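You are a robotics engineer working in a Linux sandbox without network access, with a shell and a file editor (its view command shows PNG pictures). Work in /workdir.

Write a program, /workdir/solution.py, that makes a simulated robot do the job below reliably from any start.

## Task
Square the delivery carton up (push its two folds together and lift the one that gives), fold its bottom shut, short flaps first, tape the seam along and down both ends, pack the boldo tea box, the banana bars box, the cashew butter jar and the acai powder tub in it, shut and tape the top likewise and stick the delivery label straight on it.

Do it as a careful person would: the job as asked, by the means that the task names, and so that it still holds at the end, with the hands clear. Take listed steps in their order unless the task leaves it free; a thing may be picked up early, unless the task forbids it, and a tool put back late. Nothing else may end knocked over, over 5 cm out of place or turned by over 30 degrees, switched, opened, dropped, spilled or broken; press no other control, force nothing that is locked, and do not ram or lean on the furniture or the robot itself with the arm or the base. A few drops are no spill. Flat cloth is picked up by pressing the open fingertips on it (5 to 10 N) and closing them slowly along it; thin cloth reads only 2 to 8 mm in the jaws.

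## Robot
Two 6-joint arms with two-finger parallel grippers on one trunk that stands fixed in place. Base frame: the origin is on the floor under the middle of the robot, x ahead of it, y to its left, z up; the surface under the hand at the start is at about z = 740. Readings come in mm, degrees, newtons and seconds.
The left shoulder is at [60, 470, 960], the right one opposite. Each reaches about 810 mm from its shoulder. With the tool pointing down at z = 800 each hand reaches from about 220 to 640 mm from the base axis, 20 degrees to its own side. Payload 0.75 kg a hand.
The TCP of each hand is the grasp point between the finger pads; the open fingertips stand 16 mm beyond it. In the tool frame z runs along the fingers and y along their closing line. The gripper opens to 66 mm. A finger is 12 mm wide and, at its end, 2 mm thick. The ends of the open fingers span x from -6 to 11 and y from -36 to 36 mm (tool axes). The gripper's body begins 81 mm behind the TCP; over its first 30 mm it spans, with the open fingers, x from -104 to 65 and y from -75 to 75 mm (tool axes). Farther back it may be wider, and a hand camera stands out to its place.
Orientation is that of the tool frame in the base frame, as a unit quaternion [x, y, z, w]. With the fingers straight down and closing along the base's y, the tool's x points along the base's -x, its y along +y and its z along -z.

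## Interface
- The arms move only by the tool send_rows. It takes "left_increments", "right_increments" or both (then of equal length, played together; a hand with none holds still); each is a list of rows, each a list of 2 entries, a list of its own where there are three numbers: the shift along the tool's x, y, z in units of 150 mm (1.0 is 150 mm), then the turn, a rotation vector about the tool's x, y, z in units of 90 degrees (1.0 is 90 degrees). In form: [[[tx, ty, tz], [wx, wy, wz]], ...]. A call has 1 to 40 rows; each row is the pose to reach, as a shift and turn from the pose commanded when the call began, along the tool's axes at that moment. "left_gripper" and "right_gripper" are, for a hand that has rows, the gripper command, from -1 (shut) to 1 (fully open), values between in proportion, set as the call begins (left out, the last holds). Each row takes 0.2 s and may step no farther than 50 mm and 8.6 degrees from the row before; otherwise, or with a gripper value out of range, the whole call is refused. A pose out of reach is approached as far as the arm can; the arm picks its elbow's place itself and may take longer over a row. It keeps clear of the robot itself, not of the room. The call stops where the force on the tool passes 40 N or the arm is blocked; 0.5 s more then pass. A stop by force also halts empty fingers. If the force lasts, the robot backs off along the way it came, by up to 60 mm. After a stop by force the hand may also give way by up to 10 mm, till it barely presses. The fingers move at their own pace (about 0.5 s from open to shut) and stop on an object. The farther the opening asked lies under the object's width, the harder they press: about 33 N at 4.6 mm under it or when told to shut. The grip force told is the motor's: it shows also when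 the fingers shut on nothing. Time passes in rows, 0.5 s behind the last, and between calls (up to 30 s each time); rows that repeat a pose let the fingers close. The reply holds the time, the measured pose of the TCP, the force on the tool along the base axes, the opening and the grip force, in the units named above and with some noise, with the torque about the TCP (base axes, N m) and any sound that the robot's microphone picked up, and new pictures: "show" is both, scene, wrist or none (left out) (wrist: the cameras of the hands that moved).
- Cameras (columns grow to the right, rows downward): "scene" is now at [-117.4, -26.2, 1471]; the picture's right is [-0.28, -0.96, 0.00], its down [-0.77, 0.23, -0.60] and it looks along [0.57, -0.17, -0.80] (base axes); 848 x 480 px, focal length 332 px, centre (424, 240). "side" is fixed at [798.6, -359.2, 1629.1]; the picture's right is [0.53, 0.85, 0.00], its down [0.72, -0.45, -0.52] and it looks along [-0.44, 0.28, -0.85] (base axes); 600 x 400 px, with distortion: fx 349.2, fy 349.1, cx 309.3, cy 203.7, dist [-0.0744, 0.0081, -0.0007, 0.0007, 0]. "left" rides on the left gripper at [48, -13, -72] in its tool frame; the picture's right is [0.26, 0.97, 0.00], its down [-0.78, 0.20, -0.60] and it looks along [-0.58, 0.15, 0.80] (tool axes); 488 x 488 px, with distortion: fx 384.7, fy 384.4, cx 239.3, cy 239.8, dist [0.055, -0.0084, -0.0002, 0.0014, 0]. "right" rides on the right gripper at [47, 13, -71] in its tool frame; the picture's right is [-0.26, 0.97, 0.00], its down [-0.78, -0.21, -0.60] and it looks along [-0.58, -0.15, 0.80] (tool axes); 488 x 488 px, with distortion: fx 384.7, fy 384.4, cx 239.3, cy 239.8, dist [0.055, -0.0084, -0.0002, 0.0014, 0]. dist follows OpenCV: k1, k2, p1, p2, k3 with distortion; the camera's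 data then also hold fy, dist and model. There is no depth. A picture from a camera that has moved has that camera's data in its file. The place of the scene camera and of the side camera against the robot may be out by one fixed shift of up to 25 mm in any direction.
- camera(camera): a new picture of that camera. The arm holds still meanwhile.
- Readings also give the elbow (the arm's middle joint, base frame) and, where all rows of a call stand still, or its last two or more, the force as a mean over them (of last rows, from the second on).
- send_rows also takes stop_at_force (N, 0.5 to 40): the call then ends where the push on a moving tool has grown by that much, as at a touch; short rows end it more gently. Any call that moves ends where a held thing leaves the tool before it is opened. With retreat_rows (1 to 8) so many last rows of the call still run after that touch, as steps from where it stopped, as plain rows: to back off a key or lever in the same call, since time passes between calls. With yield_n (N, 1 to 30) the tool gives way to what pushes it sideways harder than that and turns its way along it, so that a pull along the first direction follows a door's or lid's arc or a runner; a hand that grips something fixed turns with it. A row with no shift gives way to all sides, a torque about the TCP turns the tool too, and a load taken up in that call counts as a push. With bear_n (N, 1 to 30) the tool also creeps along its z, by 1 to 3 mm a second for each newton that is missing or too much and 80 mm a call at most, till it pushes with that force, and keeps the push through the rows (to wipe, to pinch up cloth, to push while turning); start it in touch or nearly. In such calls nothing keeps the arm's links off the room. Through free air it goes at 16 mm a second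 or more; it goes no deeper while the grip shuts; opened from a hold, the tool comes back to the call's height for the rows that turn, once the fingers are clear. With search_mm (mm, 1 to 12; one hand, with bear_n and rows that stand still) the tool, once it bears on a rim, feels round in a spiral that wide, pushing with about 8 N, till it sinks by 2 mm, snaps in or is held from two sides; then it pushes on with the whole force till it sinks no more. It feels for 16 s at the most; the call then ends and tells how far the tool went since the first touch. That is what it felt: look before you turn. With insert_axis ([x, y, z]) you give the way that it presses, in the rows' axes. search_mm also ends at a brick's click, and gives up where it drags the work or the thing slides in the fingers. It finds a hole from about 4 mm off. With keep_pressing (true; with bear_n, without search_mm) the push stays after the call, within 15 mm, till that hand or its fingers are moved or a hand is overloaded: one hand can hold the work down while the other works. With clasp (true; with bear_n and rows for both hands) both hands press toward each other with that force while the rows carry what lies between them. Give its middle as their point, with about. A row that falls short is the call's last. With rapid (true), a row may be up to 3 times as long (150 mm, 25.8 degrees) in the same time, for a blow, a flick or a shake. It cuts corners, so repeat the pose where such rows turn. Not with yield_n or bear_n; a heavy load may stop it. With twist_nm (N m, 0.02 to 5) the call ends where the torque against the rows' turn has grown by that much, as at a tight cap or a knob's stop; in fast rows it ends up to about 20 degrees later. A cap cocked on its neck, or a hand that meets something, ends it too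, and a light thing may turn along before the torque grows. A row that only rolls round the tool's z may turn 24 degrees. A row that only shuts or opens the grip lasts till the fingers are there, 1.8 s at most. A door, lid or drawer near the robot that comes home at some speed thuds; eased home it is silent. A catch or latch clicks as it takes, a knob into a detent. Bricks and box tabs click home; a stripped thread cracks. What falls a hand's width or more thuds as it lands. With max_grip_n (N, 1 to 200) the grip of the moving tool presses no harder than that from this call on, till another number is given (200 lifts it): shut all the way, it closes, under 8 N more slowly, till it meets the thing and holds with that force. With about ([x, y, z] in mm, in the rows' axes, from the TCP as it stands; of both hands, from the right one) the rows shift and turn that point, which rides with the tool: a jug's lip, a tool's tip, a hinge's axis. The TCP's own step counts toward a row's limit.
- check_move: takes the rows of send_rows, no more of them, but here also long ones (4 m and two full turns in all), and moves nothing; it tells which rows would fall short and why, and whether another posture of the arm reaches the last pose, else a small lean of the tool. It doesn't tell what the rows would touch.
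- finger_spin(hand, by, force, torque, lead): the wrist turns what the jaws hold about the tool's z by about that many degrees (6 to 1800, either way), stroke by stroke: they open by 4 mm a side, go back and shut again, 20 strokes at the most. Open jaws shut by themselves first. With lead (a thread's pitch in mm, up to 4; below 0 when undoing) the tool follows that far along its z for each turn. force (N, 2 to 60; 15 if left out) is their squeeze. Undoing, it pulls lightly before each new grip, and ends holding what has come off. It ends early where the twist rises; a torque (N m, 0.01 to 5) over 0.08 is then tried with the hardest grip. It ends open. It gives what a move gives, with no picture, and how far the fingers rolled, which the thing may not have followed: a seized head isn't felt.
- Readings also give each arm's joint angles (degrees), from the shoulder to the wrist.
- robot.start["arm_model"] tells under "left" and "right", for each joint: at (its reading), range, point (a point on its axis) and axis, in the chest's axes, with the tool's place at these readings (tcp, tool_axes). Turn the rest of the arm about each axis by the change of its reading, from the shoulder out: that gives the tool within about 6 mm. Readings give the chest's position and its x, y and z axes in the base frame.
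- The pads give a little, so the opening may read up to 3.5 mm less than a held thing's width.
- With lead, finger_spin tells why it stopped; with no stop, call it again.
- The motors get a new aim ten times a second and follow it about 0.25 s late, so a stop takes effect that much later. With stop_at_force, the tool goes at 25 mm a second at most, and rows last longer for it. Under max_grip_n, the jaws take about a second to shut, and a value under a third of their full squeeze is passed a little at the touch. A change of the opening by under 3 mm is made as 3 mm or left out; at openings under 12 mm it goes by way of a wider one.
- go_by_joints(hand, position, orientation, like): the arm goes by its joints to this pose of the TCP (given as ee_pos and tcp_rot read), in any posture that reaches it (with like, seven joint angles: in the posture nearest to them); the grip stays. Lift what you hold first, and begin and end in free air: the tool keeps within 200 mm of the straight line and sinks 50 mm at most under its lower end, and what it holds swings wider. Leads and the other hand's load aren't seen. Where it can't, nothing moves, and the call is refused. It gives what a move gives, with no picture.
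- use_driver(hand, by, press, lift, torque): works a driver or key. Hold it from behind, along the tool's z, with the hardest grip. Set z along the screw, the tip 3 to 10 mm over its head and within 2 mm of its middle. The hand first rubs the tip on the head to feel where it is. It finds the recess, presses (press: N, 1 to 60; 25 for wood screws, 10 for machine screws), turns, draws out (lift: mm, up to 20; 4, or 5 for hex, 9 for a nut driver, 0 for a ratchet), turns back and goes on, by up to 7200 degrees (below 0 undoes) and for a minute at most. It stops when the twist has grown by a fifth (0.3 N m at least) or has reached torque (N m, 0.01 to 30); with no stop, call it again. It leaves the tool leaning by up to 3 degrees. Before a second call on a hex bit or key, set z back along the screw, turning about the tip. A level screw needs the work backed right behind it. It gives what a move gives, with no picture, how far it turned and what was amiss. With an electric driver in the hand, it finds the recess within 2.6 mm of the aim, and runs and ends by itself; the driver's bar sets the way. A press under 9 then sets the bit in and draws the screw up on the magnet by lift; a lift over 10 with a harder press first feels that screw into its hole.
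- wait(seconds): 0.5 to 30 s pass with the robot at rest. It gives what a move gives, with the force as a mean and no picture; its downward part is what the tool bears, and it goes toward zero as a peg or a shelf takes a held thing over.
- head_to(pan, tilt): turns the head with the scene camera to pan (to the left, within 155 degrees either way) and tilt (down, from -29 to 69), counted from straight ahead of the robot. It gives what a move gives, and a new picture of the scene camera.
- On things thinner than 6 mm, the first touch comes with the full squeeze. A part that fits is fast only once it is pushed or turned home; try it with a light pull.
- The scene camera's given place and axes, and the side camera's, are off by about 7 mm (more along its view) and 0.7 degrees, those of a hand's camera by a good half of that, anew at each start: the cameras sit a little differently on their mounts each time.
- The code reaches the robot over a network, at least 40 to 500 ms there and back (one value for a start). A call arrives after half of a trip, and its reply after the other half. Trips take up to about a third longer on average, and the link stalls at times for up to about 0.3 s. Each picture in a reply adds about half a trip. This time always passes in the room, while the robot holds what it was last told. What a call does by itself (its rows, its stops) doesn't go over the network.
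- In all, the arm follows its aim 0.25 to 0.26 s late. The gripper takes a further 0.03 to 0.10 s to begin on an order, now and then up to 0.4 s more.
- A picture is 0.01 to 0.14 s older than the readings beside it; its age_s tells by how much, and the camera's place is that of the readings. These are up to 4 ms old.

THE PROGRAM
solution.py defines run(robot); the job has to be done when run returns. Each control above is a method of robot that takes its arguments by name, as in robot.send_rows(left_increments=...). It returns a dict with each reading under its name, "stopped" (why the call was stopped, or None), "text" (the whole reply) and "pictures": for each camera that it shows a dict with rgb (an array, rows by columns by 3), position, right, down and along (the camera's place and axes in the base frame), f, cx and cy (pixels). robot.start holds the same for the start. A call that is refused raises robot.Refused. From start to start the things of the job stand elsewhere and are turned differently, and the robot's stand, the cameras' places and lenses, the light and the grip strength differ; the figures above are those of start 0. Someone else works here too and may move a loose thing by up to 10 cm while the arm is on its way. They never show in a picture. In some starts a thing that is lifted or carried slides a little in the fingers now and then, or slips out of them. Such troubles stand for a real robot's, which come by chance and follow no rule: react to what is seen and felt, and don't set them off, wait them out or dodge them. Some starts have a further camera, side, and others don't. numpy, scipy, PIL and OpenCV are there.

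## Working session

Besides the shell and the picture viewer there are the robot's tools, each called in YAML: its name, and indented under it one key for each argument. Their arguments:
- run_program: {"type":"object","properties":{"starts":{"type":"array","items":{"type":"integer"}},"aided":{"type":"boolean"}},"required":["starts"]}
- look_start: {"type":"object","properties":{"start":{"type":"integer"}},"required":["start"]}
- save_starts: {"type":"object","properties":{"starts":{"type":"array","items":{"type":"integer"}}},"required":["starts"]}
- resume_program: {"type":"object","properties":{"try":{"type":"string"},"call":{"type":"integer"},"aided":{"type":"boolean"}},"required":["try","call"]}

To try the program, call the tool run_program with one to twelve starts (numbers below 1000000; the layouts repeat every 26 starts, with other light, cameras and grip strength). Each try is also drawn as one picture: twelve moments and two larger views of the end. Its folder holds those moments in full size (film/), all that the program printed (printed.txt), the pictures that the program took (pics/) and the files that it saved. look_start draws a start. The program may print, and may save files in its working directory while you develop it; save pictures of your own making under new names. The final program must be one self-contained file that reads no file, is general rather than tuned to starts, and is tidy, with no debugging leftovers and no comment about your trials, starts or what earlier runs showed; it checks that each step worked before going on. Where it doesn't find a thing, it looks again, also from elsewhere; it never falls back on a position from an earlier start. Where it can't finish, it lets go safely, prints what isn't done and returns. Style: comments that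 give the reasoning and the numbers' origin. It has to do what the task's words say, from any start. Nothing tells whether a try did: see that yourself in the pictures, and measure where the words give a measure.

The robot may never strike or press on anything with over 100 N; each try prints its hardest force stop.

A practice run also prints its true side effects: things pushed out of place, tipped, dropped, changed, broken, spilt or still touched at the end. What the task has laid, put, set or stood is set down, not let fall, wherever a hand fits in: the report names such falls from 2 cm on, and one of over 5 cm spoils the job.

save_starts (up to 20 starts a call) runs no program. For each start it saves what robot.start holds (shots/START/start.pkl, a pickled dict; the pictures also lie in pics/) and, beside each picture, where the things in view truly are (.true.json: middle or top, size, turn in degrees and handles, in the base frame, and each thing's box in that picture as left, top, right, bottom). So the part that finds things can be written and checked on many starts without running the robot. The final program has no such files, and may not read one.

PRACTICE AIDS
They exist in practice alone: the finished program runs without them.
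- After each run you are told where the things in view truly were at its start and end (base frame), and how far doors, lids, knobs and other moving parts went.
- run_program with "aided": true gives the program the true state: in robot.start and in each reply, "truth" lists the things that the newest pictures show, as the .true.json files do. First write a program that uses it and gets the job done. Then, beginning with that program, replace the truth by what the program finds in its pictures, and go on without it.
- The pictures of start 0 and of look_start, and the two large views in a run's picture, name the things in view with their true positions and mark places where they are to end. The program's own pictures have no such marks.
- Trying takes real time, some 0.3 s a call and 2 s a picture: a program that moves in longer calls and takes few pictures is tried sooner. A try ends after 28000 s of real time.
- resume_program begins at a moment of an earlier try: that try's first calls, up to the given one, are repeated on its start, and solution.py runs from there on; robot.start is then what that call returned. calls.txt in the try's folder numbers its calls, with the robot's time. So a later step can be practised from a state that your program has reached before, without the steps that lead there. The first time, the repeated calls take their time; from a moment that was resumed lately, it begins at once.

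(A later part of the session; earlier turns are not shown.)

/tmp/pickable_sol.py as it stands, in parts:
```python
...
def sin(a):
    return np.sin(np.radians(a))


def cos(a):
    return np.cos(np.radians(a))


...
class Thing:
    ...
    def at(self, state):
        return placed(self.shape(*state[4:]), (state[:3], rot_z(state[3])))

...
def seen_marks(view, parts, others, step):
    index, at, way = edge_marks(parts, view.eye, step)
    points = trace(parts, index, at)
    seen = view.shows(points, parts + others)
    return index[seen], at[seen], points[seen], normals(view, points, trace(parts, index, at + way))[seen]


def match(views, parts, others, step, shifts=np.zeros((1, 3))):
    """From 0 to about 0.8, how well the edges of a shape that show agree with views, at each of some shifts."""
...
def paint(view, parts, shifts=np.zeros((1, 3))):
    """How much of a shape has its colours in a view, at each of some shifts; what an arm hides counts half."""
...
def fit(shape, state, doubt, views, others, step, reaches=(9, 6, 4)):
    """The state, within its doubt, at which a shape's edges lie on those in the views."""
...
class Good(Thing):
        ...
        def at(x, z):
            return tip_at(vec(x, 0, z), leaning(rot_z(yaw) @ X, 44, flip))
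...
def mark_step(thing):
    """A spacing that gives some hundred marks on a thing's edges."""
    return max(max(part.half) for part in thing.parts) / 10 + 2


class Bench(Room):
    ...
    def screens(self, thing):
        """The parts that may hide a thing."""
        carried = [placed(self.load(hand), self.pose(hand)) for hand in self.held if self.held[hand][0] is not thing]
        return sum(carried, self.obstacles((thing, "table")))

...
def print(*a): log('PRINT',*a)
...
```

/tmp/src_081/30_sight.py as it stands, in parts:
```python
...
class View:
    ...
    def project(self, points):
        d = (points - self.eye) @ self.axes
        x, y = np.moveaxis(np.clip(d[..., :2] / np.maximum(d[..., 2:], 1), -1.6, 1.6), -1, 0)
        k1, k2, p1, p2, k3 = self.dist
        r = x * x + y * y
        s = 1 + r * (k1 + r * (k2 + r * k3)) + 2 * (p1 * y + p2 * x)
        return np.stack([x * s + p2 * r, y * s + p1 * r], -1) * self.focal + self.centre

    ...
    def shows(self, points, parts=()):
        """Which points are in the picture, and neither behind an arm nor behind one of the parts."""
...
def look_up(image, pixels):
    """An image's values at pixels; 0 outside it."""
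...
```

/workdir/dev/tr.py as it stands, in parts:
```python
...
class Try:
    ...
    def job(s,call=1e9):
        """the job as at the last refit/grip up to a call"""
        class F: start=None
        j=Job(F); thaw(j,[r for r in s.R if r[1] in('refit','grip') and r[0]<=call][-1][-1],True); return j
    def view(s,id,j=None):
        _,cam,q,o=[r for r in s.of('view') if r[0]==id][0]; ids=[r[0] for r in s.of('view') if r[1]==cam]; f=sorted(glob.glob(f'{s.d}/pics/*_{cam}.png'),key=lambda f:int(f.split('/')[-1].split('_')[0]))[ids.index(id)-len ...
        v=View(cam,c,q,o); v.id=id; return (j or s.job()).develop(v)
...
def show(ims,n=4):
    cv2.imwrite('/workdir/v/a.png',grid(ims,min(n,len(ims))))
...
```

```bash
cd /workdir; sed -n 1,95p src/30_sight.py; cat > dev/two.py <<'EOF'
"""two.py try:call,call .. : whole pictures with the things' edges drawn"""
from tr import *
ims=[]; S=int(os.environ.get('S',400))
for a in sys.argv[1:]:
  n,cs=a.split(':'); T=Try(n if '_' in n else int(n))
  for c in map(int,cs.split(',')):
    j=T.job(c+1); v=T.view(c,j); im=np.ascontiguousarray(v.rgb[:,:,::-1])
    t=next(t for t in [j.carton,j.gun,j.feeder,*j.berths] if os.environ.get('T','carton') in t.name)
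    if v.name=='scene':
        m=v.project(t.state[:3]); k=S/float(os.environ.get('B',200))
        im=cv2.warpAffine(im,np.array([[k,0,S/2-k*m[0]],[0,k,S/2-k*m[1]]]),(S,S),flags=cv2.INTER_CUBIC)
    else: im=cv2.resize(im[::-1,::-1],(S,S))
    cv2.putText(im,f'{n}:{c}',(4,16),0,.6,(255,0,255),2); ims.append(im)
show(ims,int(os.environ.get('N',4)))
EOF
cd dev; T=jar S=330 python3 two.py 5:495,496; cp ../v/a.png ../v/b.png; T=banana S=330 python3 two.py 35:538,539; python3 -c "
import cv2,numpy as np
cv2.imwrite('../v/a.png',np.hstack([cv2.imread('../v/b.png'),cv2.imread('../v/a.png')]))"
```

```text
# --------------------------------------------------------------- calibration
# What is unknown at a start, with its likely size: for each arm the six joints'
# zeros, and for each camera its shift and turn along its own axes.
DOUBT = {"left": vec(1, 1, 1, 2, 2, 2, 3, 3, 6, 0.5, 0.5, 0.5), "scene": vec(*[1] * 6, 15, 15, 18, 0.7, 0.7, 0.7)}
DOUBT["right"] = DOUBT["left"]
# Postures that look at the table's far middle, picked from many so that the zeros come out surest.
TOUR = {"left": [(27, 29, 66, 64, 66, 26), (27, 19, 73, 32, 87, 3), (56, 45, 61, -38, 47, 7),
                 (74, 50, 60, -83, 70, -112), (93, -25, 146, -54, 73, 28), (92, -35, 150, -106, 51, -97),
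                 (3, -40, 140, -97, -64, -139), (5, 0, 148, -79, -76, 147), (74, 42, 65, 104, -61, 47),
                 (77, 43, 67, 132, -65, -125)],
        "right": [(-29, -25, 141, 59, 86, -41), (-40, -23, 146, 72, 97, -21), (35, 18, 77, 41, 46, 93),
                  (55, 47, 58, -52, 93, 10), (64, 36, 63, -59, 74, -77), (100, -17, 133, -93, 76, -80),
                  (93, -17, 156, -60, 83, 47), (-18, 10, 113, -121, -83, 133), (83, -43, 157, 72, -53, 70),
                  (60, 42, 63, 140, -67, -79)]}

# The tones of things less the table's, measured in pictures under many lights.
COLOURS = {"white": (0, -0.03, 0), "card": (-0.62, 0.55, 0.06), "green": (-0.5, -0.06, 0.4),
           "yellow": (-0.25, 0.85, 0.2), "brown": (-1, 1.03, -0.04), "purple": (-0.48, -0.18, -0.5),
           "orange": (-0.45, 1.1, 0.2), "black": (-1.7, -0.08, -0.02), "print": (-0.63, 0.71, 0.04)}


class View:
    """A picture and its camera, whose given place is corrected by the calibration."""

    def __init__(self, name, picture, joints, openings=None):
        self.name, self.rgb, self.joints, self.openings = name, picture["rgb"], joints, openings
        axes = np.column_stack([picture[axis] for axis in ("right", "down", "along")])
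        self.given = vec(*picture["position"]), Rotation.from_matrix(axes).as_matrix()
        self.eye, self.axes = self.given
        self.focal = vec(picture["f"], picture.get("fy", picture["f"]))
        self.centre = vec(picture["cx"], picture["cy"]) - 0.5  # counted from the first pixel's middle
        self.dist = vec(*picture.get("dist", np.zeros(5)))
        self.arms = np.full(self.rgb.shape[:2], np.inf, np.float32)  # how far off an arm is, where one shows
        self.white = np.zeros(3)

    def correct(self, errors):
        zero, shift, tilt = np.split(errors[self.name], (6, 9))
        self.eye, self.axes = self.given[0] + self.given[1] @ shift, self.given[1] @ turn(tilt)
        if self.name in HANDS:
            q = self.joints[self.name]
            (p0, R0), (p, R) = forward(self.name, q), forward(self.name, q + zero)
            self.eye, self.axes = p + R @ R0.T @ (self.eye - p0), R @ R0.T @ self.axes
        return self

    def project(self, points):
        d = (points - self.eye) @ self.axes
        x, y = np.moveaxis(np.clip(d[..., :2] / np.maximum(d[..., 2:], 1), -1.6, 1.6), -1, 0)
        k1, k2, p1, p2, k3 = self.dist
        r = x * x + y * y
        s = 1 + r * (k1 + r * (k2 + r * k3)) + 2 * (p1 * y + p2 * x)
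        return np.stack([x * s + p2 * r, y * s + p1 * r], -1) * self.focal + self.centre

    def rays(self, pixels):
        xy = cv2.undistortPoints(((pixels - self.centre) / self.focal)[:, None], np.eye(3), self.dist)[:, 0]
        rays = np.c_[xy, np.ones(len(xy))] @ self.axes.T
        return rays / np.linalg.norm(rays, axis=1, keepdims=True)

    def cover(self, spheres):
        """Mark what an arm hides."""
        middles, radii = spheres[:, :3], spheres[:, 3]
        depth = (middles - self.eye) @ self.axes[:, 2]
        far = np.linalg.norm(middles - self.eye, axis=1)
        for k in np.argsort(-far):
            if depth[k] > 0.45 * far[k]:
                size = (1.15 * radii[k] + 2) * self.focal[0] * far[k] / depth[k] ** 2
                cv2.circle(self.arms, self.project(middles[k]).astype(int).tolist(), int(size + 2), far[k], -1)

    def shows(self, points, parts=()):
        """Which points are in the picture, and neither behind an arm nor behind one of the parts."""
        seen = look_up(self.arms, self.project(points)) > np.linalg.norm(points - self.eye, axis=-1) + 15
        if parts:
            middle, axes, half = stacked(parts)
            half[[part.round for part in parts], :2] *= 0.7  # the box inside a cylinder
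            start = (self.eye - middle[:, None]) @ axes
            ray = (points - self.eye) @ axes + 1e-9
            half = np.maximum(half - 0.7, 0.01)[:, None] * np.sign(ray)
            enter, leave = ((-half - start) / ray).max(2), ((half - start) / ray).min(2)
            seen &= ~(enter < np.minimum(leave, 0.998)).any(0)
        return seen

    @cached_property
    def tones(self):
        """Brightness, red against blue, green against both; as logarithms, so that shade shifts only the first."""
        logs = np.log(cv2.GaussianBlur(np.float32(self.rgb), None, 1.5 if self.name in HANDS else 0.7) + 16)
        return cv2.transform(logs, np.float32([[1 / 3] * 3, [1, 0, -1], [-0.5, 1, -0.5]]))

    @cached_property
    def contrast(self):
        """The picture in shades that put an edge where it truly is, colour counting for more than shadow."""
        blurred = cv2.GaussianBlur(np.float32(self.rgb), None, 1.5 if self.name in HANDS else 0.6)
        return cv2.transform(blurred, np.float32([[0.25] * 3, [1, 0, -1], [-0.7, 1.4, -0.7]]))

    @cached_property
    def grain(self):
        """The cosine and sine of twice the angle of the edges' normal; faint or tangled edges count little."""
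```

View /workdir/v/a.png

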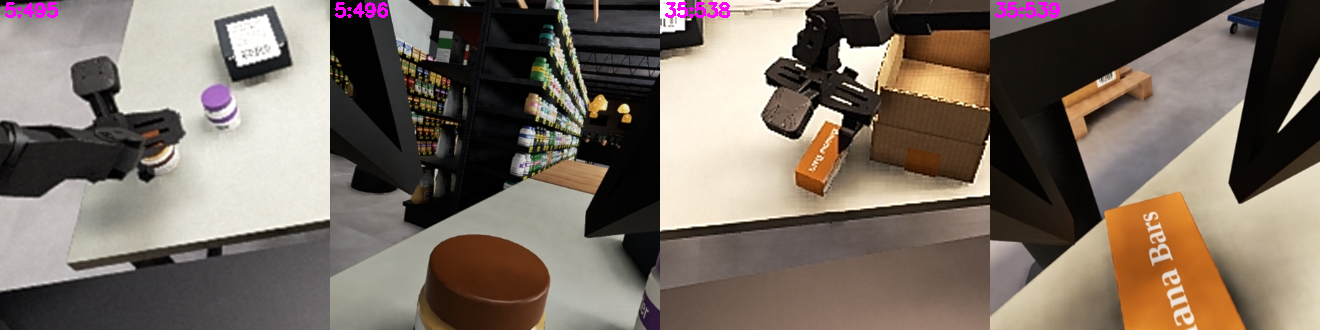

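```bash
cd /workdir; sed -n 95,125p src/30_sight.py; cat > dev/c1.py <<'EOF'
from tr import *
for n,ids,w in((5,(495,496),'jar'),(35,(538,539),'banana'),(35,(532,533),'banana'),(35,(542,),'banana')):
    T=Try(n); j=T.job(ids[-1]); t=next(t for t in j.berths if w in t.name); V=[T.view(i,j) for i in ids]
    o,s=j.screens(t),mark_step(t); st=fit(t.at,t.state,np.r_[6,6,0,4*(not t.round)],V,o,s); print(n,t.state,st-t.state,j.top)
    for v in V:
        p=t.at(st)[0]; pts=p.middle+(np.array([(0.75*cos(a),0.75*sin(a),1) for a in range(20,360,45)])*p.half)@p.axes.T
        print(' ',v.name,'match %.2f'%match([v],t.at(st),o,s)[0],len(seen_marks(v,t.at(st),o,s)[0]),'paint %.2f'%paint(v,t.at(st))[0],v.shows(pts).sum(),np.round(np.median(look_up(v.tones,v.project(pts))-v.white,0),2).tolist(),np.round(v.white,2).tolist())
    st=fit(t.at,t.state,np.r_[6,6,4,4*(not t.round)],V,o,s); print('  with rise',st-t.state,match(V,t.at(st),o,s))
EOF
cd dev; python3 c1.py; ls
```

```text
        """The cosine and sine of twice the angle of the edges' normal; faint or tangled edges count little."""
        gx, gy = (cv2.Sobel(self.contrast, -1, *order) / 8 for order in ((1, 0), (0, 1)))
        xx, yy, xy = (gx * gx).sum(2), (gy * gy).sum(2), (gx * gy).sum(2)
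        field = np.dstack([xx - yy, 2 * xy]) / (xx + yy + 40)[..., None]
        return cv2.GaussianBlur(field, None, 3.0 if self.name in HANDS else 1.0)

    def likeness(self, points, colour):
        """From 0 to 1, how like a colour the picture is at points. Bright light pales the strong colours."""
        colour = vec(*COLOURS[colour])
        off = (look_up(self.tones, self.project(points)) - self.white - colour) / (vec(0.3, 0.1, 0.06) + abs(colour) / 4)
        return np.exp(-0.5 * (off * off).sum(-1))


def look_up(image, pixels):
    """An image's values at pixels; 0 outside it."""
    u, v = np.moveaxis(np.rint(pixels).astype(int), -1, 0)
    inside = (u > 2) & (v > 2) & (u < image.shape[1] - 3) & (v < image.shape[0] - 3)
    values = image[v * inside, u * inside]
    values[~inside] = 0
    return values


def skew_of(a, b, base):
    """By what angle two rays, from cameras a base apart, miss each other."""
    u, v = np.cross(base, a), np.cross(base, b)
    return np.degrees((u * b).sum(-1) / np.sqrt((u * u).sum(-1) + (v * v).sum(-1) + 1e-9))


def calibrate(views):
    """The errors (as in DOUBT) at which the rays to like spots in the pictures meet, and how many do by view."""
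    sift, spots, looks = cv2.SIFT_create(2500, contrastThreshold=0.015), [], []
5 [391.4 291.9 734.8   0. ] [ 0.4 -0.2  0.   0. ] 736.4583748319513
  scene match 0.20 16 paint 0.30 0 [-1.2599999904632568, 0.14000000059604645, -0.05000000074505806] [5.510000228881836, 0.05000000074505806, 0.019999999552965164]
  left match 0.14 51 paint 0.70 8 [-1.3600000143051147, 1.090000033378601, -0.03999999910593033] [5.400000095367432, 0.03999999910593033, 0.019999999552965164]
  with rise [ 0.8 -0.1  4.3  0. ] [0.3]
35 [369.9 -91.7 739.8 -38.2] [-0.5  1.1  0.   1.7] 740.0982920613403
  scene match 0.58 60 paint 0.18 6 [-0.8199999928474426, 1.2100000381469727, 0.10999999940395355] [5.53000020980835, 0.10999999940395355, 0.019999999552965164]
  right match 0.53 24 paint 0.23 5 [-0.7900000214576721, 1.25, 0.14000000059604645] [5.380000114440918, 0.12999999523162842, 0.029999999329447746]
  with rise [-0.5  0.9  0.5  1.4] [0.6]
35 [370.  -90.6 739.8 -35.6] [-0.4  0.2  0.  -0.5] 740.0982920613403
  scene match 0.58 63 paint 0.20 6 [-0.8199999928474426, 1.2100000381469727, 0.10999999940395355] [5.53000020980835, 0.10999999940395355, 0.019999999552965164]
  right match 0.52 24 paint 0.25 5 [-0.7799999713897705, 1.25, 0.14000000059604645] [5.380000114440918, 0.12999999523162842, 0.029999999329447746]
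  with rise [-0.3 -0.1  0.5 -0.8] [0.6]
35 [369.8 -90.8 739.8 -36.4] [0.2 0.1 0.  0.5] 740.0982920613403
  scene match 0.62 78 paint 0.78 8 [-0.2800000011920929, 0.7699999809265137, 0.25999999046325684] [5.53000020980835, 0.10999999940395355, 0.019999999552965164]
  with rise [-0.1  0.   0.3  0.6] [0.6]
c1.py
cg.py
dbg.py
e.py
e40.py
ed.py
feas.py
fl.py
g1.py
hist.py
lay.py
layouts.py
once.py
pic.py
pickable.py
pics.py
pk2.py
plot.py
pv.py
s1.py
s2.py
s3.py
shake.py
stiff.py
stubs.py
t1.py
t2.py
t3.py
t4.py
t5.py
t6.py
t7.py
tol.py
tr.py
tw.py
two.py
vis.py
```

```bash
cd /workdir; W=250 ./lg 22 "== 11 " 42; ls runs/085_start22 runs/085_start22/film; sed -n 730,740p runs/085_start22/calls.txt | cut -c1-250
```

```text
--- /workdir/runs/085_start22
== 11 tape the top #712 t1174 real 2334
    see carton [716, 717] 0.43 [431,-141,843,-27,86,51,88,48,90] d[1,0,0,0,-2,-1,0,-4,0]
  #718 t1185 over L m[-1,0,2] F[-1,2,-3] o66 
  #721 t1188 near L m[0,0,0] F[1,-1,4] o66 
  #723 t1190 press L m[0,6,-4] F[2,-2,21] o66 C[470,-74,792] y-27 t90 W87 B:89,?,90,90 T:90,90,90,90 
    see carton [724] 0.55 [431,-142,843,-27,90,90,90,89,90] d[0,0,0,0,0,0,0,-1,0]
    see tape gun [725] 0.72 [284,-688,768,-7] d[0,0,0,0]
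    see tape gun [728, 729] 0.63 [284,-689,768,-7] d[1,0,0,0]
  #730 t1200 over R m[0,-1,0] F[-6,5,0] o45 
  #732 t1202 down R m[0,-1,0] F[2,-1,5] o45 C[470,-74,792] y-27 t90 W87 B:89,?,90,? T:90,90,90,90 
  #735 t1208 up R m[2,-1,3] F[1,-2,-11] o22 C[470,-74,792] y-27 t90 W87 B:89,?,90,? T:90,90,90,90 
  ! 736 send_rows ['heard: thud', 'stopped in row 29 (right hand): the held thing left the tool
  EXC Trouble: a move was stopped: stopped in row 29 (right hand): the held thing left the tool < lose_track:358 < play:388 < travel:704 < tape:2254 < go:2542
  RECOVER
    see leaflet [740] 0.57 [649,-283,737,-12] d[0,-1,0,0]
    see label feeder [740] 0.47 [564,25,737,-20] d[0,0,0,0]
    see carton [740] 0.61 [431,-141,843,-27,87,52,89,50,90] d[0,1,0,0,-1,0,1,-2,0]
    see tape gun [740] 0.02 [609,-677,768,69] NO
    see carton [740] 0.61 [431,-141,843,-27,87,52,90,50,90] d[0,0,0,0,-1,0,1,0,0]
    see tape gun [740] 0.02 [609,-677,768,69] NO
    see tape gun [742] 0.00 [609,-677,768,69] NO
    see tape gun [745] 0.00 [609,-677,768,69] NO
    see tape gun [748] 0.00 [609,-677,768,69] NO
    see tape gun [751] 0.01 [609,-677,768,69] NO
== 11 tape the top #752 t1264 real 2531
    see carton [756, 757] 0.41 [432,-141,843,-27,86,52,91,51,90] d[1,0,0,1,-1,0,0,1,0]
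  #758 t1276 over L m[-1,-1,-1] F[-11,11,0] o66 
  #761 t1279 near L m[-1,2,-2] F[2,-1,4] o66 
  #763 t1281 press L m[1,7,-4] F[0,-1,21] o66 C[470,-74,792] y-27 t90 W87 B:89,?,90,90 T:90,90,90,90 
    see carton [764] 0.54 [431,-141,843,-27,90,90,90,89,90] d[-1,-1,0,0,0,0,0,-1,0]
    see tape gun [765] 0.03 [609,-677,768,69] NO
    see tape gun [765] 0.03 [609,-677,768,69] NO
    see tape gun [765] 0.03 [609,-677,768,69] NO
    see tape gun [765] 0.03 [609,-677,768,69] NO
    see tape gun [767] 0.00 [609,-677,768,69] NO
    see tape gun [770] -0.06 [609,-677,768,69] NO
  EXC Trouble: not to be found: tape gun < find:1686 < tape:2252 < go:2542
  RECOVER
    see leaflet [774] 0.57 [649,-283,737,-12] d[0,0,0,0]
    see label feeder [774] 0.48 [564,25,737,-19] d[0,0,0,0]
    see carton [774] 0.60 [431,-141,843,-27,87,52,88,50,90] d[0,0,0,0,-1,0,0,-2,0]
    see tape gun [774] 0.03 [609,-677,768,69] NO
runs/085_start22:
calls.txt
ck0.pkl
ck1.pkl
ck10.pkl
ck11.pkl
ck2.pkl
ck3.pkl
ck4.pkl
ck5.pkl
ck6.pkl
ck7.pkl
ck8.pkl
ck9.pkl
end.pkl
film
film.png
log.txt
pics
printed.txt
solution.py
trace.pkl

runs/085_start22/film:
00_0s.png
01_992s.png
02_1103s.png
03_1169s.png
04_1202s.png
05_1359s.png
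06_1438s.png
07_1525s.png
08_1605s.png
09_1644s.png
10_1697s.png
11_1768s.png
730 1200.3 s send_rows
731 1201.9 s send_rows
732 1202.2 s camera
733 1204.5 s send_rows
734 1208.5 s send_rows
735 1208.7 s camera
736 1216.8 s send_rows
737 1218.8 s send_rows
738 1220.2 s send_rows
739 1225.7 s send_rows
740 1226.0 s camera
```

```bash
cd /workdir; cat src/20_rig.py
```

```text
# -------------------------------------------------------------------- motion
# How the soft joints miss their aim, fitted to aimed and read joint angles:
# degrees per N m of weight, and the lag by friction, which grows with the
# weight at the shoulder.
SAG = vec(0, 0.16, 0.08, 0.65, 0.27, 0)
LAG = vec(0.14, 0.14, 0.42, 0.25, 0.28, 0.2)
LAG_PER_NM = vec(0, 0.095, 0, 0, 0, 0)
GIVE = vec(0.45, 0.13, 0.13, 0.4, 0.6, 0)  # degrees per N m, from pressing on a table
ROW_MM, ROW_DEG, ROW_JOINT = 45.0, 7.6, 14.0  # a row's limits, less room for that correction
WIDE = 66.0
ASTRAY = 25.0  # in free air no hand misses its aim by that much, unless the robot has dropped its command


def split_rows(start, rows):
    """Rows, each a pose for every hand, with more put in where a step is too long."""
    split = [start]
    for row in rows:
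        legs = list(zip(split[-1], row))
        parts = 1 + int(max(max(norm(b[0] - a[0]) / 49.5, norm(turn_of(a[1].T @ b[1])) / 8.4) for a, b in legs))
        split += [[between(a, b, (k + 1) / parts) for a, b in legs] for k in range(parts)]
    return split[1:]


def giving(hand, q, push):
    """The degrees by which the joints give way under a push of the tool."""
    (p, _), axes, points = chain(hand, q)
    return GIVE * (np.cross(p - points, push) * axes).sum(1) / 1000


class Arm:
    """One arm's aim, and the command that brings the soft joints there."""

    def __init__(self, hand):
        self.hand = hand
        self.zero = np.zeros(6)  # true joint angles less their readings
        self.way = np.zeros(6)   # which way each joint last moved
        self.trim = np.zeros(6)  # what settling has added to the aim
        self.load = 0.0          # kg in the hand
        self.push = np.zeros(3)  # N that the tool is to press with
        self.q = None            # the joint angles aimed at
        self.sent = None         # the pose that the robot holds as commanded

    @property
    def aim(self):
        return forward(self.hand, self.q)

    def command(self, q):
        self.way = np.clip(self.way + (q - self.q) / 0.2, -1, 1)
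        self.trim = self.trim * np.exp(-np.abs(q - self.q).max() / 60)  # it holds for one posture only
        self.q = q
        torques = weight_torques(self.hand, q, self.load)
        lag = (LAG + LAG_PER_NM * np.abs(torques)) * self.way
        return q + self.trim - self.zero - SAG * torques + lag + giving(self.hand, q, self.push)


class Rig:
    """The robot, moved by true poses in the base frame."""

    def __init__(self, robot):
        self.robot = robot
        self.now = robot.start
        self.arms = {hand: Arm(hand) for hand in HANDS}
        self.heard = []

    def call(self, name, **arguments):
        reply = getattr(self.robot, name)(**arguments)
        if "time_s" in reply:
            self.now = reply
        for line in re.findall(r"heard: (.*)", reply["text"]):
            self.heard += re.findall(r"\w+", line)
        return reply

    def read_joints(self, hand):
        return np.delete(vec(*self.now[hand + "_joint angles"]), 2)

    def read_pose(self, hand):
        return vec(*self.now[hand + "_ee_pos"]), Rotation.from_quat(self.now[hand + "_tcp_rot"]).as_matrix()

    def joints(self, hand):
        return self.read_joints(hand) + self.arms[hand].zero

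    def pose(self, hand):
        """Where the TCP truly is. The read pose is finer than the rounded joint angles."""
        (p, R), (p0, R0) = forward(hand, self.joints(hand)), forward(hand, self.read_joints(hand))
        read = self.read_pose(hand)
        return read[0] + p - p0, R @ R0.T @ read[1]

    def miss(self, hand):
        return self.pose(hand)[0] - self.arms[hand].aim[0]

    def opening(self, hand):
        return self.now[hand + "_opening"]

    def swing(self, hand, q):
        """Go to a posture by the robot's own joint move, which also crosses a straight wrist."""
        arm = self.arms[hand]
        if arm.q is None:
            arm.q = self.joints(hand)
        before = arm.q, arm.way, arm.trim
        arm.trim, arm.push = np.zeros(6), np.zeros(3)
        command = arm.command(q)
        p, R = forward(hand, command)
        try:
            reply = self.call("go_by_joints", hand=hand, position=p.tolist(),
                              orientation=Rotation.from_matrix(R).as_quat().tolist(),
                              like=np.insert(command, 2, 0).tolist())
        except self.robot.Refused as why:
            arm.q, arm.way, arm.trim = before
            raise Trouble(f"the {hand} arm refuses a joint move: {why}")
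        arm.sent = p, R
        if reply["stopped"]:
            self.lose_track(reply["stopped"])

    def lose_track(self, why):
        """After a stop the robot takes the measured poses as the commanded ones."""
        for hand, arm in self.arms.items():
            arm.q, arm.sent, arm.trim = self.joints(hand), self.read_pose(hand), np.zeros(6)
        raise Trouble(f"a move was stopped: {why}")

    def play(self, tracks, grip=None, push=None, **options):
        """Send tracks of joint angles, a row each. By hand: grip, openings in mm; push, forces in N."""
        for hand in tracks:
            self.arms[hand].push = (push or {}).get(hand, np.zeros(3))
        rows = [[forward(hand, self.arms[hand].command(q)) for hand, q in zip(tracks, step)]
                for step in zip(*tracks.values())]
        for _ in range(len(rows) // 20 + 8):
            rows = split_rows([self.arms[hand].sent for hand in tracks], rows)
            arguments = {key: value for key, value in options.items() if key != "show" or len(rows) <= 40}
            for hand, poses in zip(tracks, zip(*rows[:40])):
                p0, R0 = self.arms[hand].sent
                arguments[hand + "_increments"] = [
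                    [(R0.T @ (p - p0) / 150).tolist(), (turn_of(R0.T @ R) / 90).tolist()] for p, R in poses]
                if grip and hand in grip:
                    arguments[hand + "_gripper"] = float(2 * grip[hand] / WIDE - 1)
            try:
                reply, done = self.call("send_rows", **arguments), 40
            except self.robot.Refused as why:
                for hand in tracks:
                    self.arms[hand].q = self.joints(hand)
                raise Trouble(f"a move was refused: {why}")
            for hand, pose in zip(tracks, rows[:40][-1]):
                self.arms[hand].sent = self.read_pose(hand) if reply["stopped"] else pose
            # A board that touches both open fingers counts as held, and the call ends when it leaves one.
            loss = re.search(r"row (\d+) \((\w+) hand\): the held thing left", reply["stopped"] or "")
            if loss and not self.arms[loss[2]].load:
                done = max(0, int(loss[1]) - 2)
            elif reply["stopped"] or "out of reach" in reply["text"]:
                self.lose_track(reply["stopped"] or "a row fell short")
            rows = rows[done:]
            if not rows:
                return reply
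        self.lose_track("something keeps catching in the fingers")

    def tracks(self, ways, pace=ROW_MM, start=None):
        """Joint angles along straight lines through each hand's poses, the hands in step."""
        q = {hand: (start or {}).get(hand, self.arms[hand].q) for hand in ways}
        tracks = {hand: [] for hand in ways}
        for leg in range(len(next(iter(ways.values())))):
            ends = {hand: (forward(hand, q[hand]), ways[hand][leg]) for hand in ways}
            rows = max(max(norm(b[0] - a[0]) / pace, norm(turn_of(a[1].T @ b[1])) / ROW_DEG)
                       for a, b in ends.values())
            step = 1 / max(1, np.ceil(rows - 1e-6))
            done = 0.0
            while done < 1 - 1e-6:
                # Near a straight wrist the forearm spins fast, so the row is cut down.
                for share in (1, 0.5, 0.25, 0.12):
                    t = min(1.0, done + step * share)
                    new = {hand: posture(hand, between(*ends[hand], t), q[hand][4]) for hand in ways}
                    if all(new[hand] is not None and np.abs(new[hand] - q[hand]).max() < ROW_JOINT
                           for hand in ways):
                        break
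                else:
                    raise Trouble("out of reach: " + ", ".join(
                        f"{hand} {ends[hand][1][0].round()} from {q[hand].round()}" for hand in ways))
                q, done = new, t
                for hand in ways:
                    tracks[hand].append(q[hand])
        return tracks

    def move(self, ways, pace=ROW_MM, grip=None, push=None):
        """Move each hand through its list of poses; pace is in mm a row."""
        return self.play(self.tracks(ways, pace), grip, push)

    def grip(self, rows=3, force=200, **openings):
        """Set openings. The rows give a late gripper time: 0.5 s to begin and 0.5 s to shut."""
        return self.play({hand: [self.arms[hand].q] * rows for hand in openings}, openings, max_grip_n=force)

    def settle(self, *hands, within=1.5):
        """Correct what the joints still miss their aim by. Only for a hand in free air."""
        for _ in range(2):
            off = [hand for hand in hands if norm(self.miss(hand)) > within]
            if not off:
                return
            if max(norm(self.miss(hand)) for hand in off) > ASTRAY:
                raise Trouble("an arm is not where it was sent")
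            for hand in off:
                arm = self.arms[hand]
                error = np.clip(arm.q - self.joints(hand), -1.5, 1.5)
                error[np.abs(error) < 0.12] = 0
                arm.trim = arm.trim + error
                arm.way = np.where(error != 0, np.sign(error), arm.way)
            self.play({hand: [self.arms[hand].q] for hand in off})
```

```bash
cd /workdir; cat src/25_room.py
```

```text
# ------------------------------------------------------------- keeping clear
def hand_spheres():
    """Spheres that fill the hand as the scene camera shows it: x, y, z, radius, and the finger's side."""
    spheres = []
    for side, z in itertools.product((-1, 1), np.arange(14, -78, -9)):
        wide, thick = min(5 + 0.31 * (TIP - z), 27), min(2 + 0.41 * (TIP - z), 27)
        r = min(thick / 2, 7)
        spheres += [(x * (wide - r), side * (thick - r), z, r, side) for x in (-1, 0, 1)]
    spheres += [(x, y, -88, 13, 0) for x in (-15, 15) for y in np.linspace(-66, 66, 9)]  # the rail
    spheres += [(-15, 0, -122, 34, 0), (-55, 0, -125, 18, 0), (-90, 0, -118, 28, 0)]     # motor and bracket
    spheres += [(52, y, -84, 15, 0) for y in (-12, 12)] + [(0, 0, -160, 35, 0)]          # camera and wrist
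    return np.array(spheres)


HAND_SPHERES = hand_spheres()
# The robot's own stand, as pictures and check_move bound it: a slab and the arms' feet.
STAND = [block((0, 0, 806), (360, 1220, 72), tag="stand"), *(drum((*at[:2], 875), 85, 70) for at in SHOULDER.values())]
ROOMY = 20.0  # a gap that covers the errors of sight and of the soft joints in fast moves
HEAVY = 0.3   # kg; of the things carried only the tape gun weighs more


def arm_spheres(hand, q, opening):
    (p, R), _, points = chain(hand, q)
    links = np.vstack([np.linspace(points[3], points[2], 9), np.linspace(points[2], points[1], 6)[1:-1]])
    return np.vstack([np.c_[p + (HAND_SPHERES[:, :3] + HAND_SPHERES[:, 4:] * Y * opening / 2) @ R.T, HAND_SPHERES[:, 3]],
                      np.c_[links, np.full(len(links), 38.0)]])


def gap_of_spheres(a, b):
    return (cdist(a[:, :3], b[:, :3]) - a[:, 3:] - b[:, 3]).min()


def rows_between(hand, a, b):
    """Joint angles, a row each, along the straight line in joint space from a to b."""
    poses = [forward(hand, a + (b - a) * t) for t in np.linspace(0, 1, 7)]
    rows = max(np.abs(b - a).max() / ROW_JOINT, *(
        6 * max(norm(v[0] - u[0]) / ROW_MM, norm(turn_of(u[1].T @ v[1])) / ROW_DEG) for u, v in zip(poses, poses[1:])))
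    return list(np.linspace(a, b, int(rows) + 2)[1:])


def options(*lists):
    """Every choice of one from each list, those from the lists' heads first."""
    picks = sorted(itertools.product(*(range(len(one)) for one in lists)), key=sum)
    return [[one[k] for one, k in zip(lists, pick)] for pick in picks]


Leg = namedtuple("Leg", "poses pace push")
Stand = namedtuple("Stand", "hand start opening", defaults=(None,))  # a posture to travel to


def leg(*poses, pace=10, push=(0, 0, 0)):
    """Poses to pass at so many mm a row, with a push of so many N; friction takes 4 tenths of that."""
    return Leg(poses, pace, vec(*push))


class Way:
    """A hand's legs by name. Given in a thing's frame, they follow it when it is seen elsewhere."""

    def __init__(self, hand, legs, thing=None, opening=None, bend=1):
        self.hand, self.legs, self.thing, self.opening, self.bend = hand, legs, thing, opening, bend
        self.offset = np.zeros(3)  # what a touch has shown the thing to be off by

    @property
    def frame(self):
        return shifted(self.thing.pose if self.thing else (np.zeros(3), np.eye(3)), self.offset)

    def poses(self, *names):
        frame = self.frame
        return [compose(frame, pose) for name in names or self.legs for pose in self.legs[name].poses]

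    @property
    def start(self):
        q = posture(self.hand, self.poses()[0], self.bend)
        if q is None:
            raise Trouble(f"the work has moved out of the {self.hand} hand's reach")
        return q


class Thing:
    """Something on the table. Its state: its place, its yaw, and the angles that its shape takes.

    yaws: the range that its yaw is sought in; loose: by how much each of the angles may be off;
    guesses: quite other sets of angles that it may have taken since it was last seen.
    """

    def __init__(self, name, shape, yaws=(-180, 180), loose=()):
        self.name, self.shape, self.yaws, self.loose, self.guesses, self.state = name, shape, yaws, loose, (), None

    def at(self, state):
        return placed(self.shape(*state[4:]), (state[:3], rot_z(state[3])))

    @property
    def parts(self):
        return self.at(self.state)

    @property
    def pose(self):
        return self.state[:3].copy(), rot_z(self.state[3])

    def allows(self, state, planning):
        """What some planning would give with the thing in another state; None if it would fail."""
        before, self.state = self.state, state
        plan, self.state = possible(planning), before
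        return plan


class Room(Rig):
    """The robot among the things that it knows of."""

    def __init__(self, robot):
        super().__init__(robot)
        self.top = TABLE  # the table's height as the calibrated cameras and arms have it
        self.things = []
        self.held = {}    # by hand, the thing that it carries and that thing's pose in the tool frame
        self.dice = np.random.default_rng(0)

    def obstacles(self, skip=()):
        """All parts round the arms but the things, and the parts with the tags, that are to be skipped."""
        parts = [block((700, 0, self.top - 50), (1800, 3000, 100), tag="table"), *STAND]
        parts += [part for thing in self.things if thing not in skip for part in thing.parts]
        return [part for part in parts if part.tag not in skip]

    def load(self, hand):
        thing, grip = self.held[hand]
        return placed(thing.shape(), grip)

    def body(self, hand, opening=None):
        """A function that gives the spheres of an arm and its load in a posture."""
        opening = self.opening(hand) if opening is None else opening
        load = filling(self.load(hand)) if hand in self.held else np.zeros((0, 4))

        def spheres(q):
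            p, R = forward(hand, q)
            return np.vstack([arm_spheres(hand, q, opening), np.c_[p + load[:, :3] @ R.T, load[:, 3]]])
        return spheres

    def gauge(self, hand, opening=None, skip=()):
        """A function that tells a posture's gap to the things and the other arm."""
        parts, body = self.obstacles(skip), self.body(hand, opening)
        others = [self.body(other)(self.arms[other].q) for other in HANDS if other not in (hand, *skip)]

        def gap(q):
            spheres = body(q)
            return min([gap_between(spheres, parts)] + [gap_of_spheres(spheres, other) for other in others])
        return gap

    def ease(self, hand, q):
        """By how many degrees a posture is on the safe side for what the hand carries.

        With the elbow straighter than this, friction reads as a force that stops the arm. With the
        tool steeper than this, the pads' friction no longer bears the gun's nose.
        """
        if self.arms[hand].load < HEAVY:
            return q[2] - 48
        return min(q[2] - 62, (acos(abs(forward(hand, q)[1][2, 2])) - 62) / 4)

    def track(self, way):
        return np.array(self.tracks({way.hand: way.poses()}, 25, {way.hand: way.start})[way.hand])

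    def swept(self, way):
        return np.vstack(list(map(self.body(way.hand, way.opening), self.track(way))))

    def judge(self, way, gap):
        """The least gap along a way, and how awkward its postures are."""
        try:
            track = self.track(way)
        except Trouble:
            return -np.inf, 0
        straight = max(0, 30 - np.abs(track[:, 4]).min()) + max(0, 55 - track[:, 2].min())
        twisted = max(0, np.abs(track[:, [3, 5]]).max() - 155)
        far = np.abs(track[0] - self.arms[way.hand].q).max()
        return min(map(gap, track)), 0.3 * (straight + twisted) + 0.02 * far

    def choose(self, hand, ways, thing=None, opening=None, skip=(), least=3.0, enough=12.0):
        """Of several sets of legs that would do, the Way with most room; the earlier, the better liked."""
        best, best_score, gauge, good = None, -np.inf, self.gauge(hand, opening, skip), 0
        for rank, legs in enumerate(ways):
            if best_score > enough - 0.3 * rank or good >= 8:
                break
            for bend in (1, -1):
                way = Way(hand, legs, thing, opening, bend)
                if all(posture(hand, pose, bend) is not None for pose in way.poses()):
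                    gap, awkward = self.judge(way, gauge)
                    score = min(gap, enough) - awkward - 0.3 * rank
                    good += gap >= least
                    if gap >= least and score > best_score:
                        best, best_score = way, score
        if best is None:
            raise Trouble(f"the {hand} hand has no room or reach for its next move")
        return best

    def route(self, hand, goal, opening, slack=0):
        """Rows to a posture: the shortest chain of free joint moves by way of poses above and behind both ends."""
        ends = [self.arms[hand].q, goal]
        gap = self.gauge(hand, max(opening, self.opening(hand)))
        tight = [(forward(hand, q)[0], gap(q)) for q in ends]
        ease = min(-slack, *(self.ease(hand, q) - 0.5 for q in ends))

        def free(q):
            # An end may lie close to things; the gap has to grow from there.
            p = forward(hand, q)[0]
            return self.ease(hand, q) >= ease and gap(q) >= min(ROOMY, *(g - 2 + 0.12 * norm(p - at) for at, g in tight))

        def passable(a, b):
            steps = 2 + int(np.abs(b - a) @ vec(11, 11, 8, 3, 4, 2) / 25)  # mm a degree, each joint
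            return all(map(free, self.dice.permutation(np.linspace(a, b, steps))))

        nodes = list(ends)
        for q, back, up in itertools.product(ends, (0, 50, 130), (0, 50, 130, 250)):
            p, R = forward(hand, q)
            nodes.append(posture(hand, (p - back * R[:, 2] + up * Z, R), q[4]) if back or up else None)
        drawn = ends[0] + np.outer(self.dice.random(600), goal - ends[0])
        drawn += self.dice.normal(vec(0, -15, 0, 0, 0, 0), vec(20, 20, 20, 40, 25, 25), drawn.shape)
        drawn = np.clip(drawn, LOWEST + 10, HIGHEST - 10)
        nodes += itertools.islice((q for q in drawn if self.ease(hand, q) >= ease), 120)
        if ends[0][4] * goal[4] < 0:
            straight = itertools.islice((q for q in drawn[::-1] * (1, 1, 1, 1, 0, 1) if self.ease(hand, q) >= ease), 60)
            nodes += [np.r_[q[:4], bend, q[5]] for q in straight for bend in (-BENT - 2, BENT + 2)]
        nodes = np.array(ends + [q for q in nodes[2:] if q is not None and abs(q[4]) >= BENT and free(q)])
        scaled = nodes * vec(2, 2, 1.7, 1, 1, 1)
        cost, passed = cdist(scaled, scaled) + 5, set()
        # The wrist goes over to its other side only by a short step of that joint alone.
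        rest = np.delete(nodes, 4, 1)
        cost[(np.outer(nodes[:, 4], nodes[:, 4]) < 0) & (cdist(rest, rest) > 0)] = np.inf
        cost[(np.outer(nodes[:, 4], nodes[:, 4]) < -(BENT + 3) ** 2)] = np.inf
        for _ in range(800):
            length, before = dijkstra(cost, indices=1, return_predecessors=True)
            if np.isinf(length[0]):
                break
            path = [0]
            while path[-1] != 1:
                path.append(before[path[-1]])
            for a, b in zip(path, path[1:]):
                if (a, b) not in passed and not passable(nodes[a], nodes[b]):
                    cost[a, b] = cost[b, a] = np.inf
                    break
                passed.add((a, b))
            else:
                rows = [q for a, b in zip(path, path[1:]) for q in rows_between(hand, nodes[a], nodes[b])]
                return [q for q in rows if abs(q[4]) >= BENT]
        if slack < 4:
            return self.route(hand, goal, opening, slack + 1.4)
        raise Trouble(f"the {hand} arm finds no free way")

    def travel(self, *ways):
        """Take the hands through free air to where their ways begin, together where they keep apart."""
        tracks = {way.hand: self.route(way.hand, way.start, way.opening or 0) for way in ways}
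        grip = {way.hand: way.opening for way in ways if way.opening is not None}
        rows = max(3, *map(len, tracks.values()))
        tracks = {hand: track + track[-1:] * (rows - len(track)) for hand, track in tracks.items()}
        over = [hand for hand, track in tracks.items() if track[-1][4] * self.arms[hand].q[4] < 0]
        if len(ways) == 2:
            bodies = [map(self.body(hand, WIDE), track) for hand, track in tracks.items()]
            if over or min(map(gap_of_spheres, *bodies)) < ROOMY:
                for way in ways:
                    self.travel(way)
                return
        for hand in over:
            row = next(k for k, q in enumerate(tracks[hand]) if q[4] * self.arms[hand].q[4] < 0)
            self.play({hand: tracks[hand][:row] or [self.arms[hand].q]}, grip)
            tracks[hand] = tracks[hand][row:]
            self.swing(hand, tracks[hand][0])
        self.play(tracks, grip)

    def do(self, names, *ways):
        """Go along the named legs, one after the other, the hands in step."""
        for name in names.split():
            poses = {way.hand: way.poses(name) or [self.arms[way.hand].aim] for way in ways}
            count = max(map(len, poses.values()))
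            self.move({hand: some + some[-1:] * (count - len(some)) for hand, some in poses.items()},
                      min(way.legs[name].pace for way in ways),
                      push={way.hand: way.frame[1] @ way.legs[name].push for way in ways})

    def park(self, *hands):
        """Raise arms over their own shoulders' line, where they hide nothing and are in no one's way."""
        stands = [Stand(hand, np.r_[0, -25, 95, self.arms[hand].q[3:]]) for hand in hands]
        stands = [stand for stand in stands if np.abs(stand.start - self.arms[stand.hand].q).max() > 5]
        if stands:
            self.travel(*stands)
```

```bash
cd /workdir; grep -n "^def \|^[A-Z_, ]* = " src/45_ways.py; sed -n '/^GUN_GRASP\|^# .*[Tt]aping\|^def gun_lifts/,/^def clasp/p' src/45_ways.py | head -120
```

```text
6:def pulled(state, goal, spot):
21:def pull_ways(states, spot):
30:def flat_left_ways(force):
42:def flat_right_ways(force, opened):
56:            R = leaning(-X, tilt * (corner - 90) / 44, flip)
72:def tip_up_path(state, goal):
82:def tip_up_ways(path, corner):
94:def on_flap(side, place, angle, radius, off=0):
101:def steer_ways(path, side, angle, depth):
112:def fold_legs(at, side, last):
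124:PUSH_LINE = 18.0  # both short flaps are pushed on this line left of the seam, so that the carton does not turn
127:def fold_near_ways():
130:        R = leaning(rot_z(-yaw) @ X, lean)
138:def fold_far_ways():
142:            R = rot_x(tilt + 16 * cos(angle)) @ leaning(X, lean)
147:def hold_shorts_ways():
155:            R = rot_x(tilt) @ leaning(-X, lean)
162:def break_left_ways():
166:            R = rot_x(angle) @ leaning(X, slant, 90 + flip)
172:def fold_left_ways():
175:        R = rot_x(-25) @ leaning(X, slant, 90)
185:def fold_right_ways():
188:        R = leaning(rot_z(yaw) @ Y, lean)
195:def on_top(along, across, up, yaw, lean):
199:def hold_shut_ways():
207:def hold_down_ways():
215:GUN_GRASP = np.zeros(3), np.diag([1.0, -1, -1])  # this way round the wrist's roll is in mid-range while taping
216:ASKEW = 0, 5, -5, 10, -10                        # where the roll's range ends; the handle turns straight in the jaws
219:def gun_lifts(home):
230:            R = turn(np.cross(Z, toward) * tilt)
235:def tape_legs(grip, height, squeeze, firmer=0, pried=0):
276:def turn_over_path(carton, goal, sense):
285:def clasp_ways(path, hand):
292:            R = turn(line * (dip - 35 * t)) @ tool(np.cross(line, Z), line) @ rot_z(flip)
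299:def bearing(hand, p):
304:def pick_ways(good, hand, lean, depth, ahead=0, rolls=(-90, 90), skews=(0,), cant=0):
320:def shift_picks(good, hand):
330:def put_legs(pose, lift):
342:def berth_pose(good, berth):
353:def berth_legs(good, berth):
362:LABEL_PINCH = 14.0           # how far the fingers take the label's end
363:LABEL_PLACE = vec(0, 35, 0)  # as the leaflet has it: in the middle of one flap, its edge on the seam
366:def label_pick_ways():
373:def label_lay_ways(R):
384:def label_press_ways():
GUN_GRASP = np.zeros(3), np.diag([1.0, -1, -1])  # this way round the wrist's roll is in mid-range while taping
ASKEW = 0, 5, -5, 10, -10                        # where the roll's range ends; the handle turns straight in the jaws


def gun_lifts(home):
    """The hand's poses from the grip on the lying gun till it is up; home: the way toward the shoulder.

    Lifted level, the gun would swing down between the pads. So it is slid nearer if it lies far
    out, and tilted on its nose before it leaves the table.
    """
    for slide, down, yaw, last in options((0, 40, 80, 120, 160), (-90, -60, -30, 0), ASKEW, (72, 62, 54)):
        toward = rot_z(down) @ X
        nose = ROLLER + ROLLER_R * toward - GUN_HALF * Z

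        def at(tilt, up=0, by=slide):
            R = turn(np.cross(Z, toward) * tilt)
            return compose((by * home + up * Z, rot_z(yaw)), compose((nose - R @ nose, R), GUN_GRASP))
        yield [at(0, 0, 0), at(0, 1), at(18), at(36), at(54), at(min(64, last), 4), at(last, 60)]


def tape_legs(grip, height, squeeze, firmer=0, pried=0):
    """Up the far wall, along the seam toward the robot and down the near wall, 45 mm on each.

    grip: the gun's pose in the hand; height: of the seam; squeeze: the jaws' N; firmer: N more on the
    walls; pried: degrees by which the handle has turned in the jaws. The tape sticks from about 4 N on.
    The roller passes the two edges in the air, or it would catch; the tape bridges 35 mm. The arm's
    first joint trails by some 4 mm at either end, so the line is aimed that much across the seam.
    """
    def pressing(along_n, up_n, *places, pace=6):
        force, poses = vec(along_n, 0, up_n), []
        for along, up, handle in places:
            axes = rot_y(handle) @ rot_x(90)
            torque = (np.cross(axes @ ROLLER, force) + np.cross(axes @ GUN_MIDDLE, 9.81 * GUN_KG * Z))[1] / 1000
            # The wrist gives 7.5 degrees a N m. Past what the squeeze holds, the handle pries the jaws and gives 26 more.
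            prying = max(pried * (abs(along_n) > 4), min(10, 26 * (abs(torque) - 0.0195 * squeeze)))
            twist = 7.5 * torque + np.sign(torque) * min(prying, 14)
            poses.append(compose((vec(along, -along / 32, BOARD + up) - axes @ ROLLER, rot_y(twist) @ axes), inverse(grip)))
        return leg(*poses, pace=pace, push=force / 0.6)

    def low(along, up):
        """A flat handle gives the wall little lever, but the hand's rail has to stay above the robot's stand."""
        return along, up, max(10, 15 + 0.35 * (837 - height - min(up, -12)))

    def cut(handle, up=-48):
        blade = (rot_y(handle) @ rot_x(90) @ (BLADE - ROLLER))[0]
        return pressing(min(5, 190 / handle), 0, (-END - max(ROLLER_R, blade), up, handle), pace=12)
    r, wall, far, near = ROLLER_R, END + ROLLER_R, -5.3 - firmer, 5.5 + firmer
    return dict(
        over=pressing(0, 0, (wall + 15, 30, 94)), behind=pressing(0, 0, (wall + 12, -46, 94), pace=25),
        stick=pressing(far, 0, (wall, -48, 94), (wall, -36, 94), pace=4), climb=pressing(far, 1, (wall, -10, 94)),
        ease=pressing(-1, 0, (wall, -10, 94)), mount=pressing(0, 1, (wall - 3, 19, 94), (96, 21, 95)),
        begin=pressing(-1, -8, (96, r, 95), (50, r, 97)), run=pressing(-1, -8, (-65, r, 90), pace=12),
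        edge=pressing(-1, -7, (-97, r, 88)),
        dip=pressing(0, -2, *np.linspace((-97, r, 88), low(-97, r), 8), pace=25),
        dismount=pressing(0, 0, low(-END, 18), low(-wall - 3, 16), low(-wall - 9, 4), low(-wall - 6, -4)),
        touch=pressing(3, 0, low(-wall, -11), pace=4), lean=pressing(near, 0, low(-wall, -14), pace=4),
        upper=pressing(near, -1, low(-wall, -30), pace=4), lower=pressing(near, -1, low(-wall, -45), pace=4),
        cut0=cut(36), cut1=cut(48), cut2=cut(58), cut3=cut(66), cut4=cut(66, -62),
        away=pressing(0, 0, (-END - 50, -50, 62), (-END - 50, 60, 62), pace=20))


def turn_over_path(carton, goal, sense):
    """Poses of the middle while the carton turns half round the base's y, to end at a goal (place, yaw)."""
    start, end = carton.state[:3] - Z * HIGH / 2, goal[:3] - Z * HIGH / 2
    top = end[2] + 160  # the flaps' corners lie 190 mm from the middle
    steps = [(0, start[2]), (0, start[2] + 25), *((t, top) for t in np.linspace(0.1, 1, 7)), (1, end[2] + 25), (1, end[2])]
    return [(t, (np.r_[(start + (end - start) * t)[:2], z],
                 rot_y(180 * t * sense) @ rot_z(carton.state[3] * (1 - t) - goal[3] * t))) for t, z in steps]


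def clasp_ways(path, hand):
```

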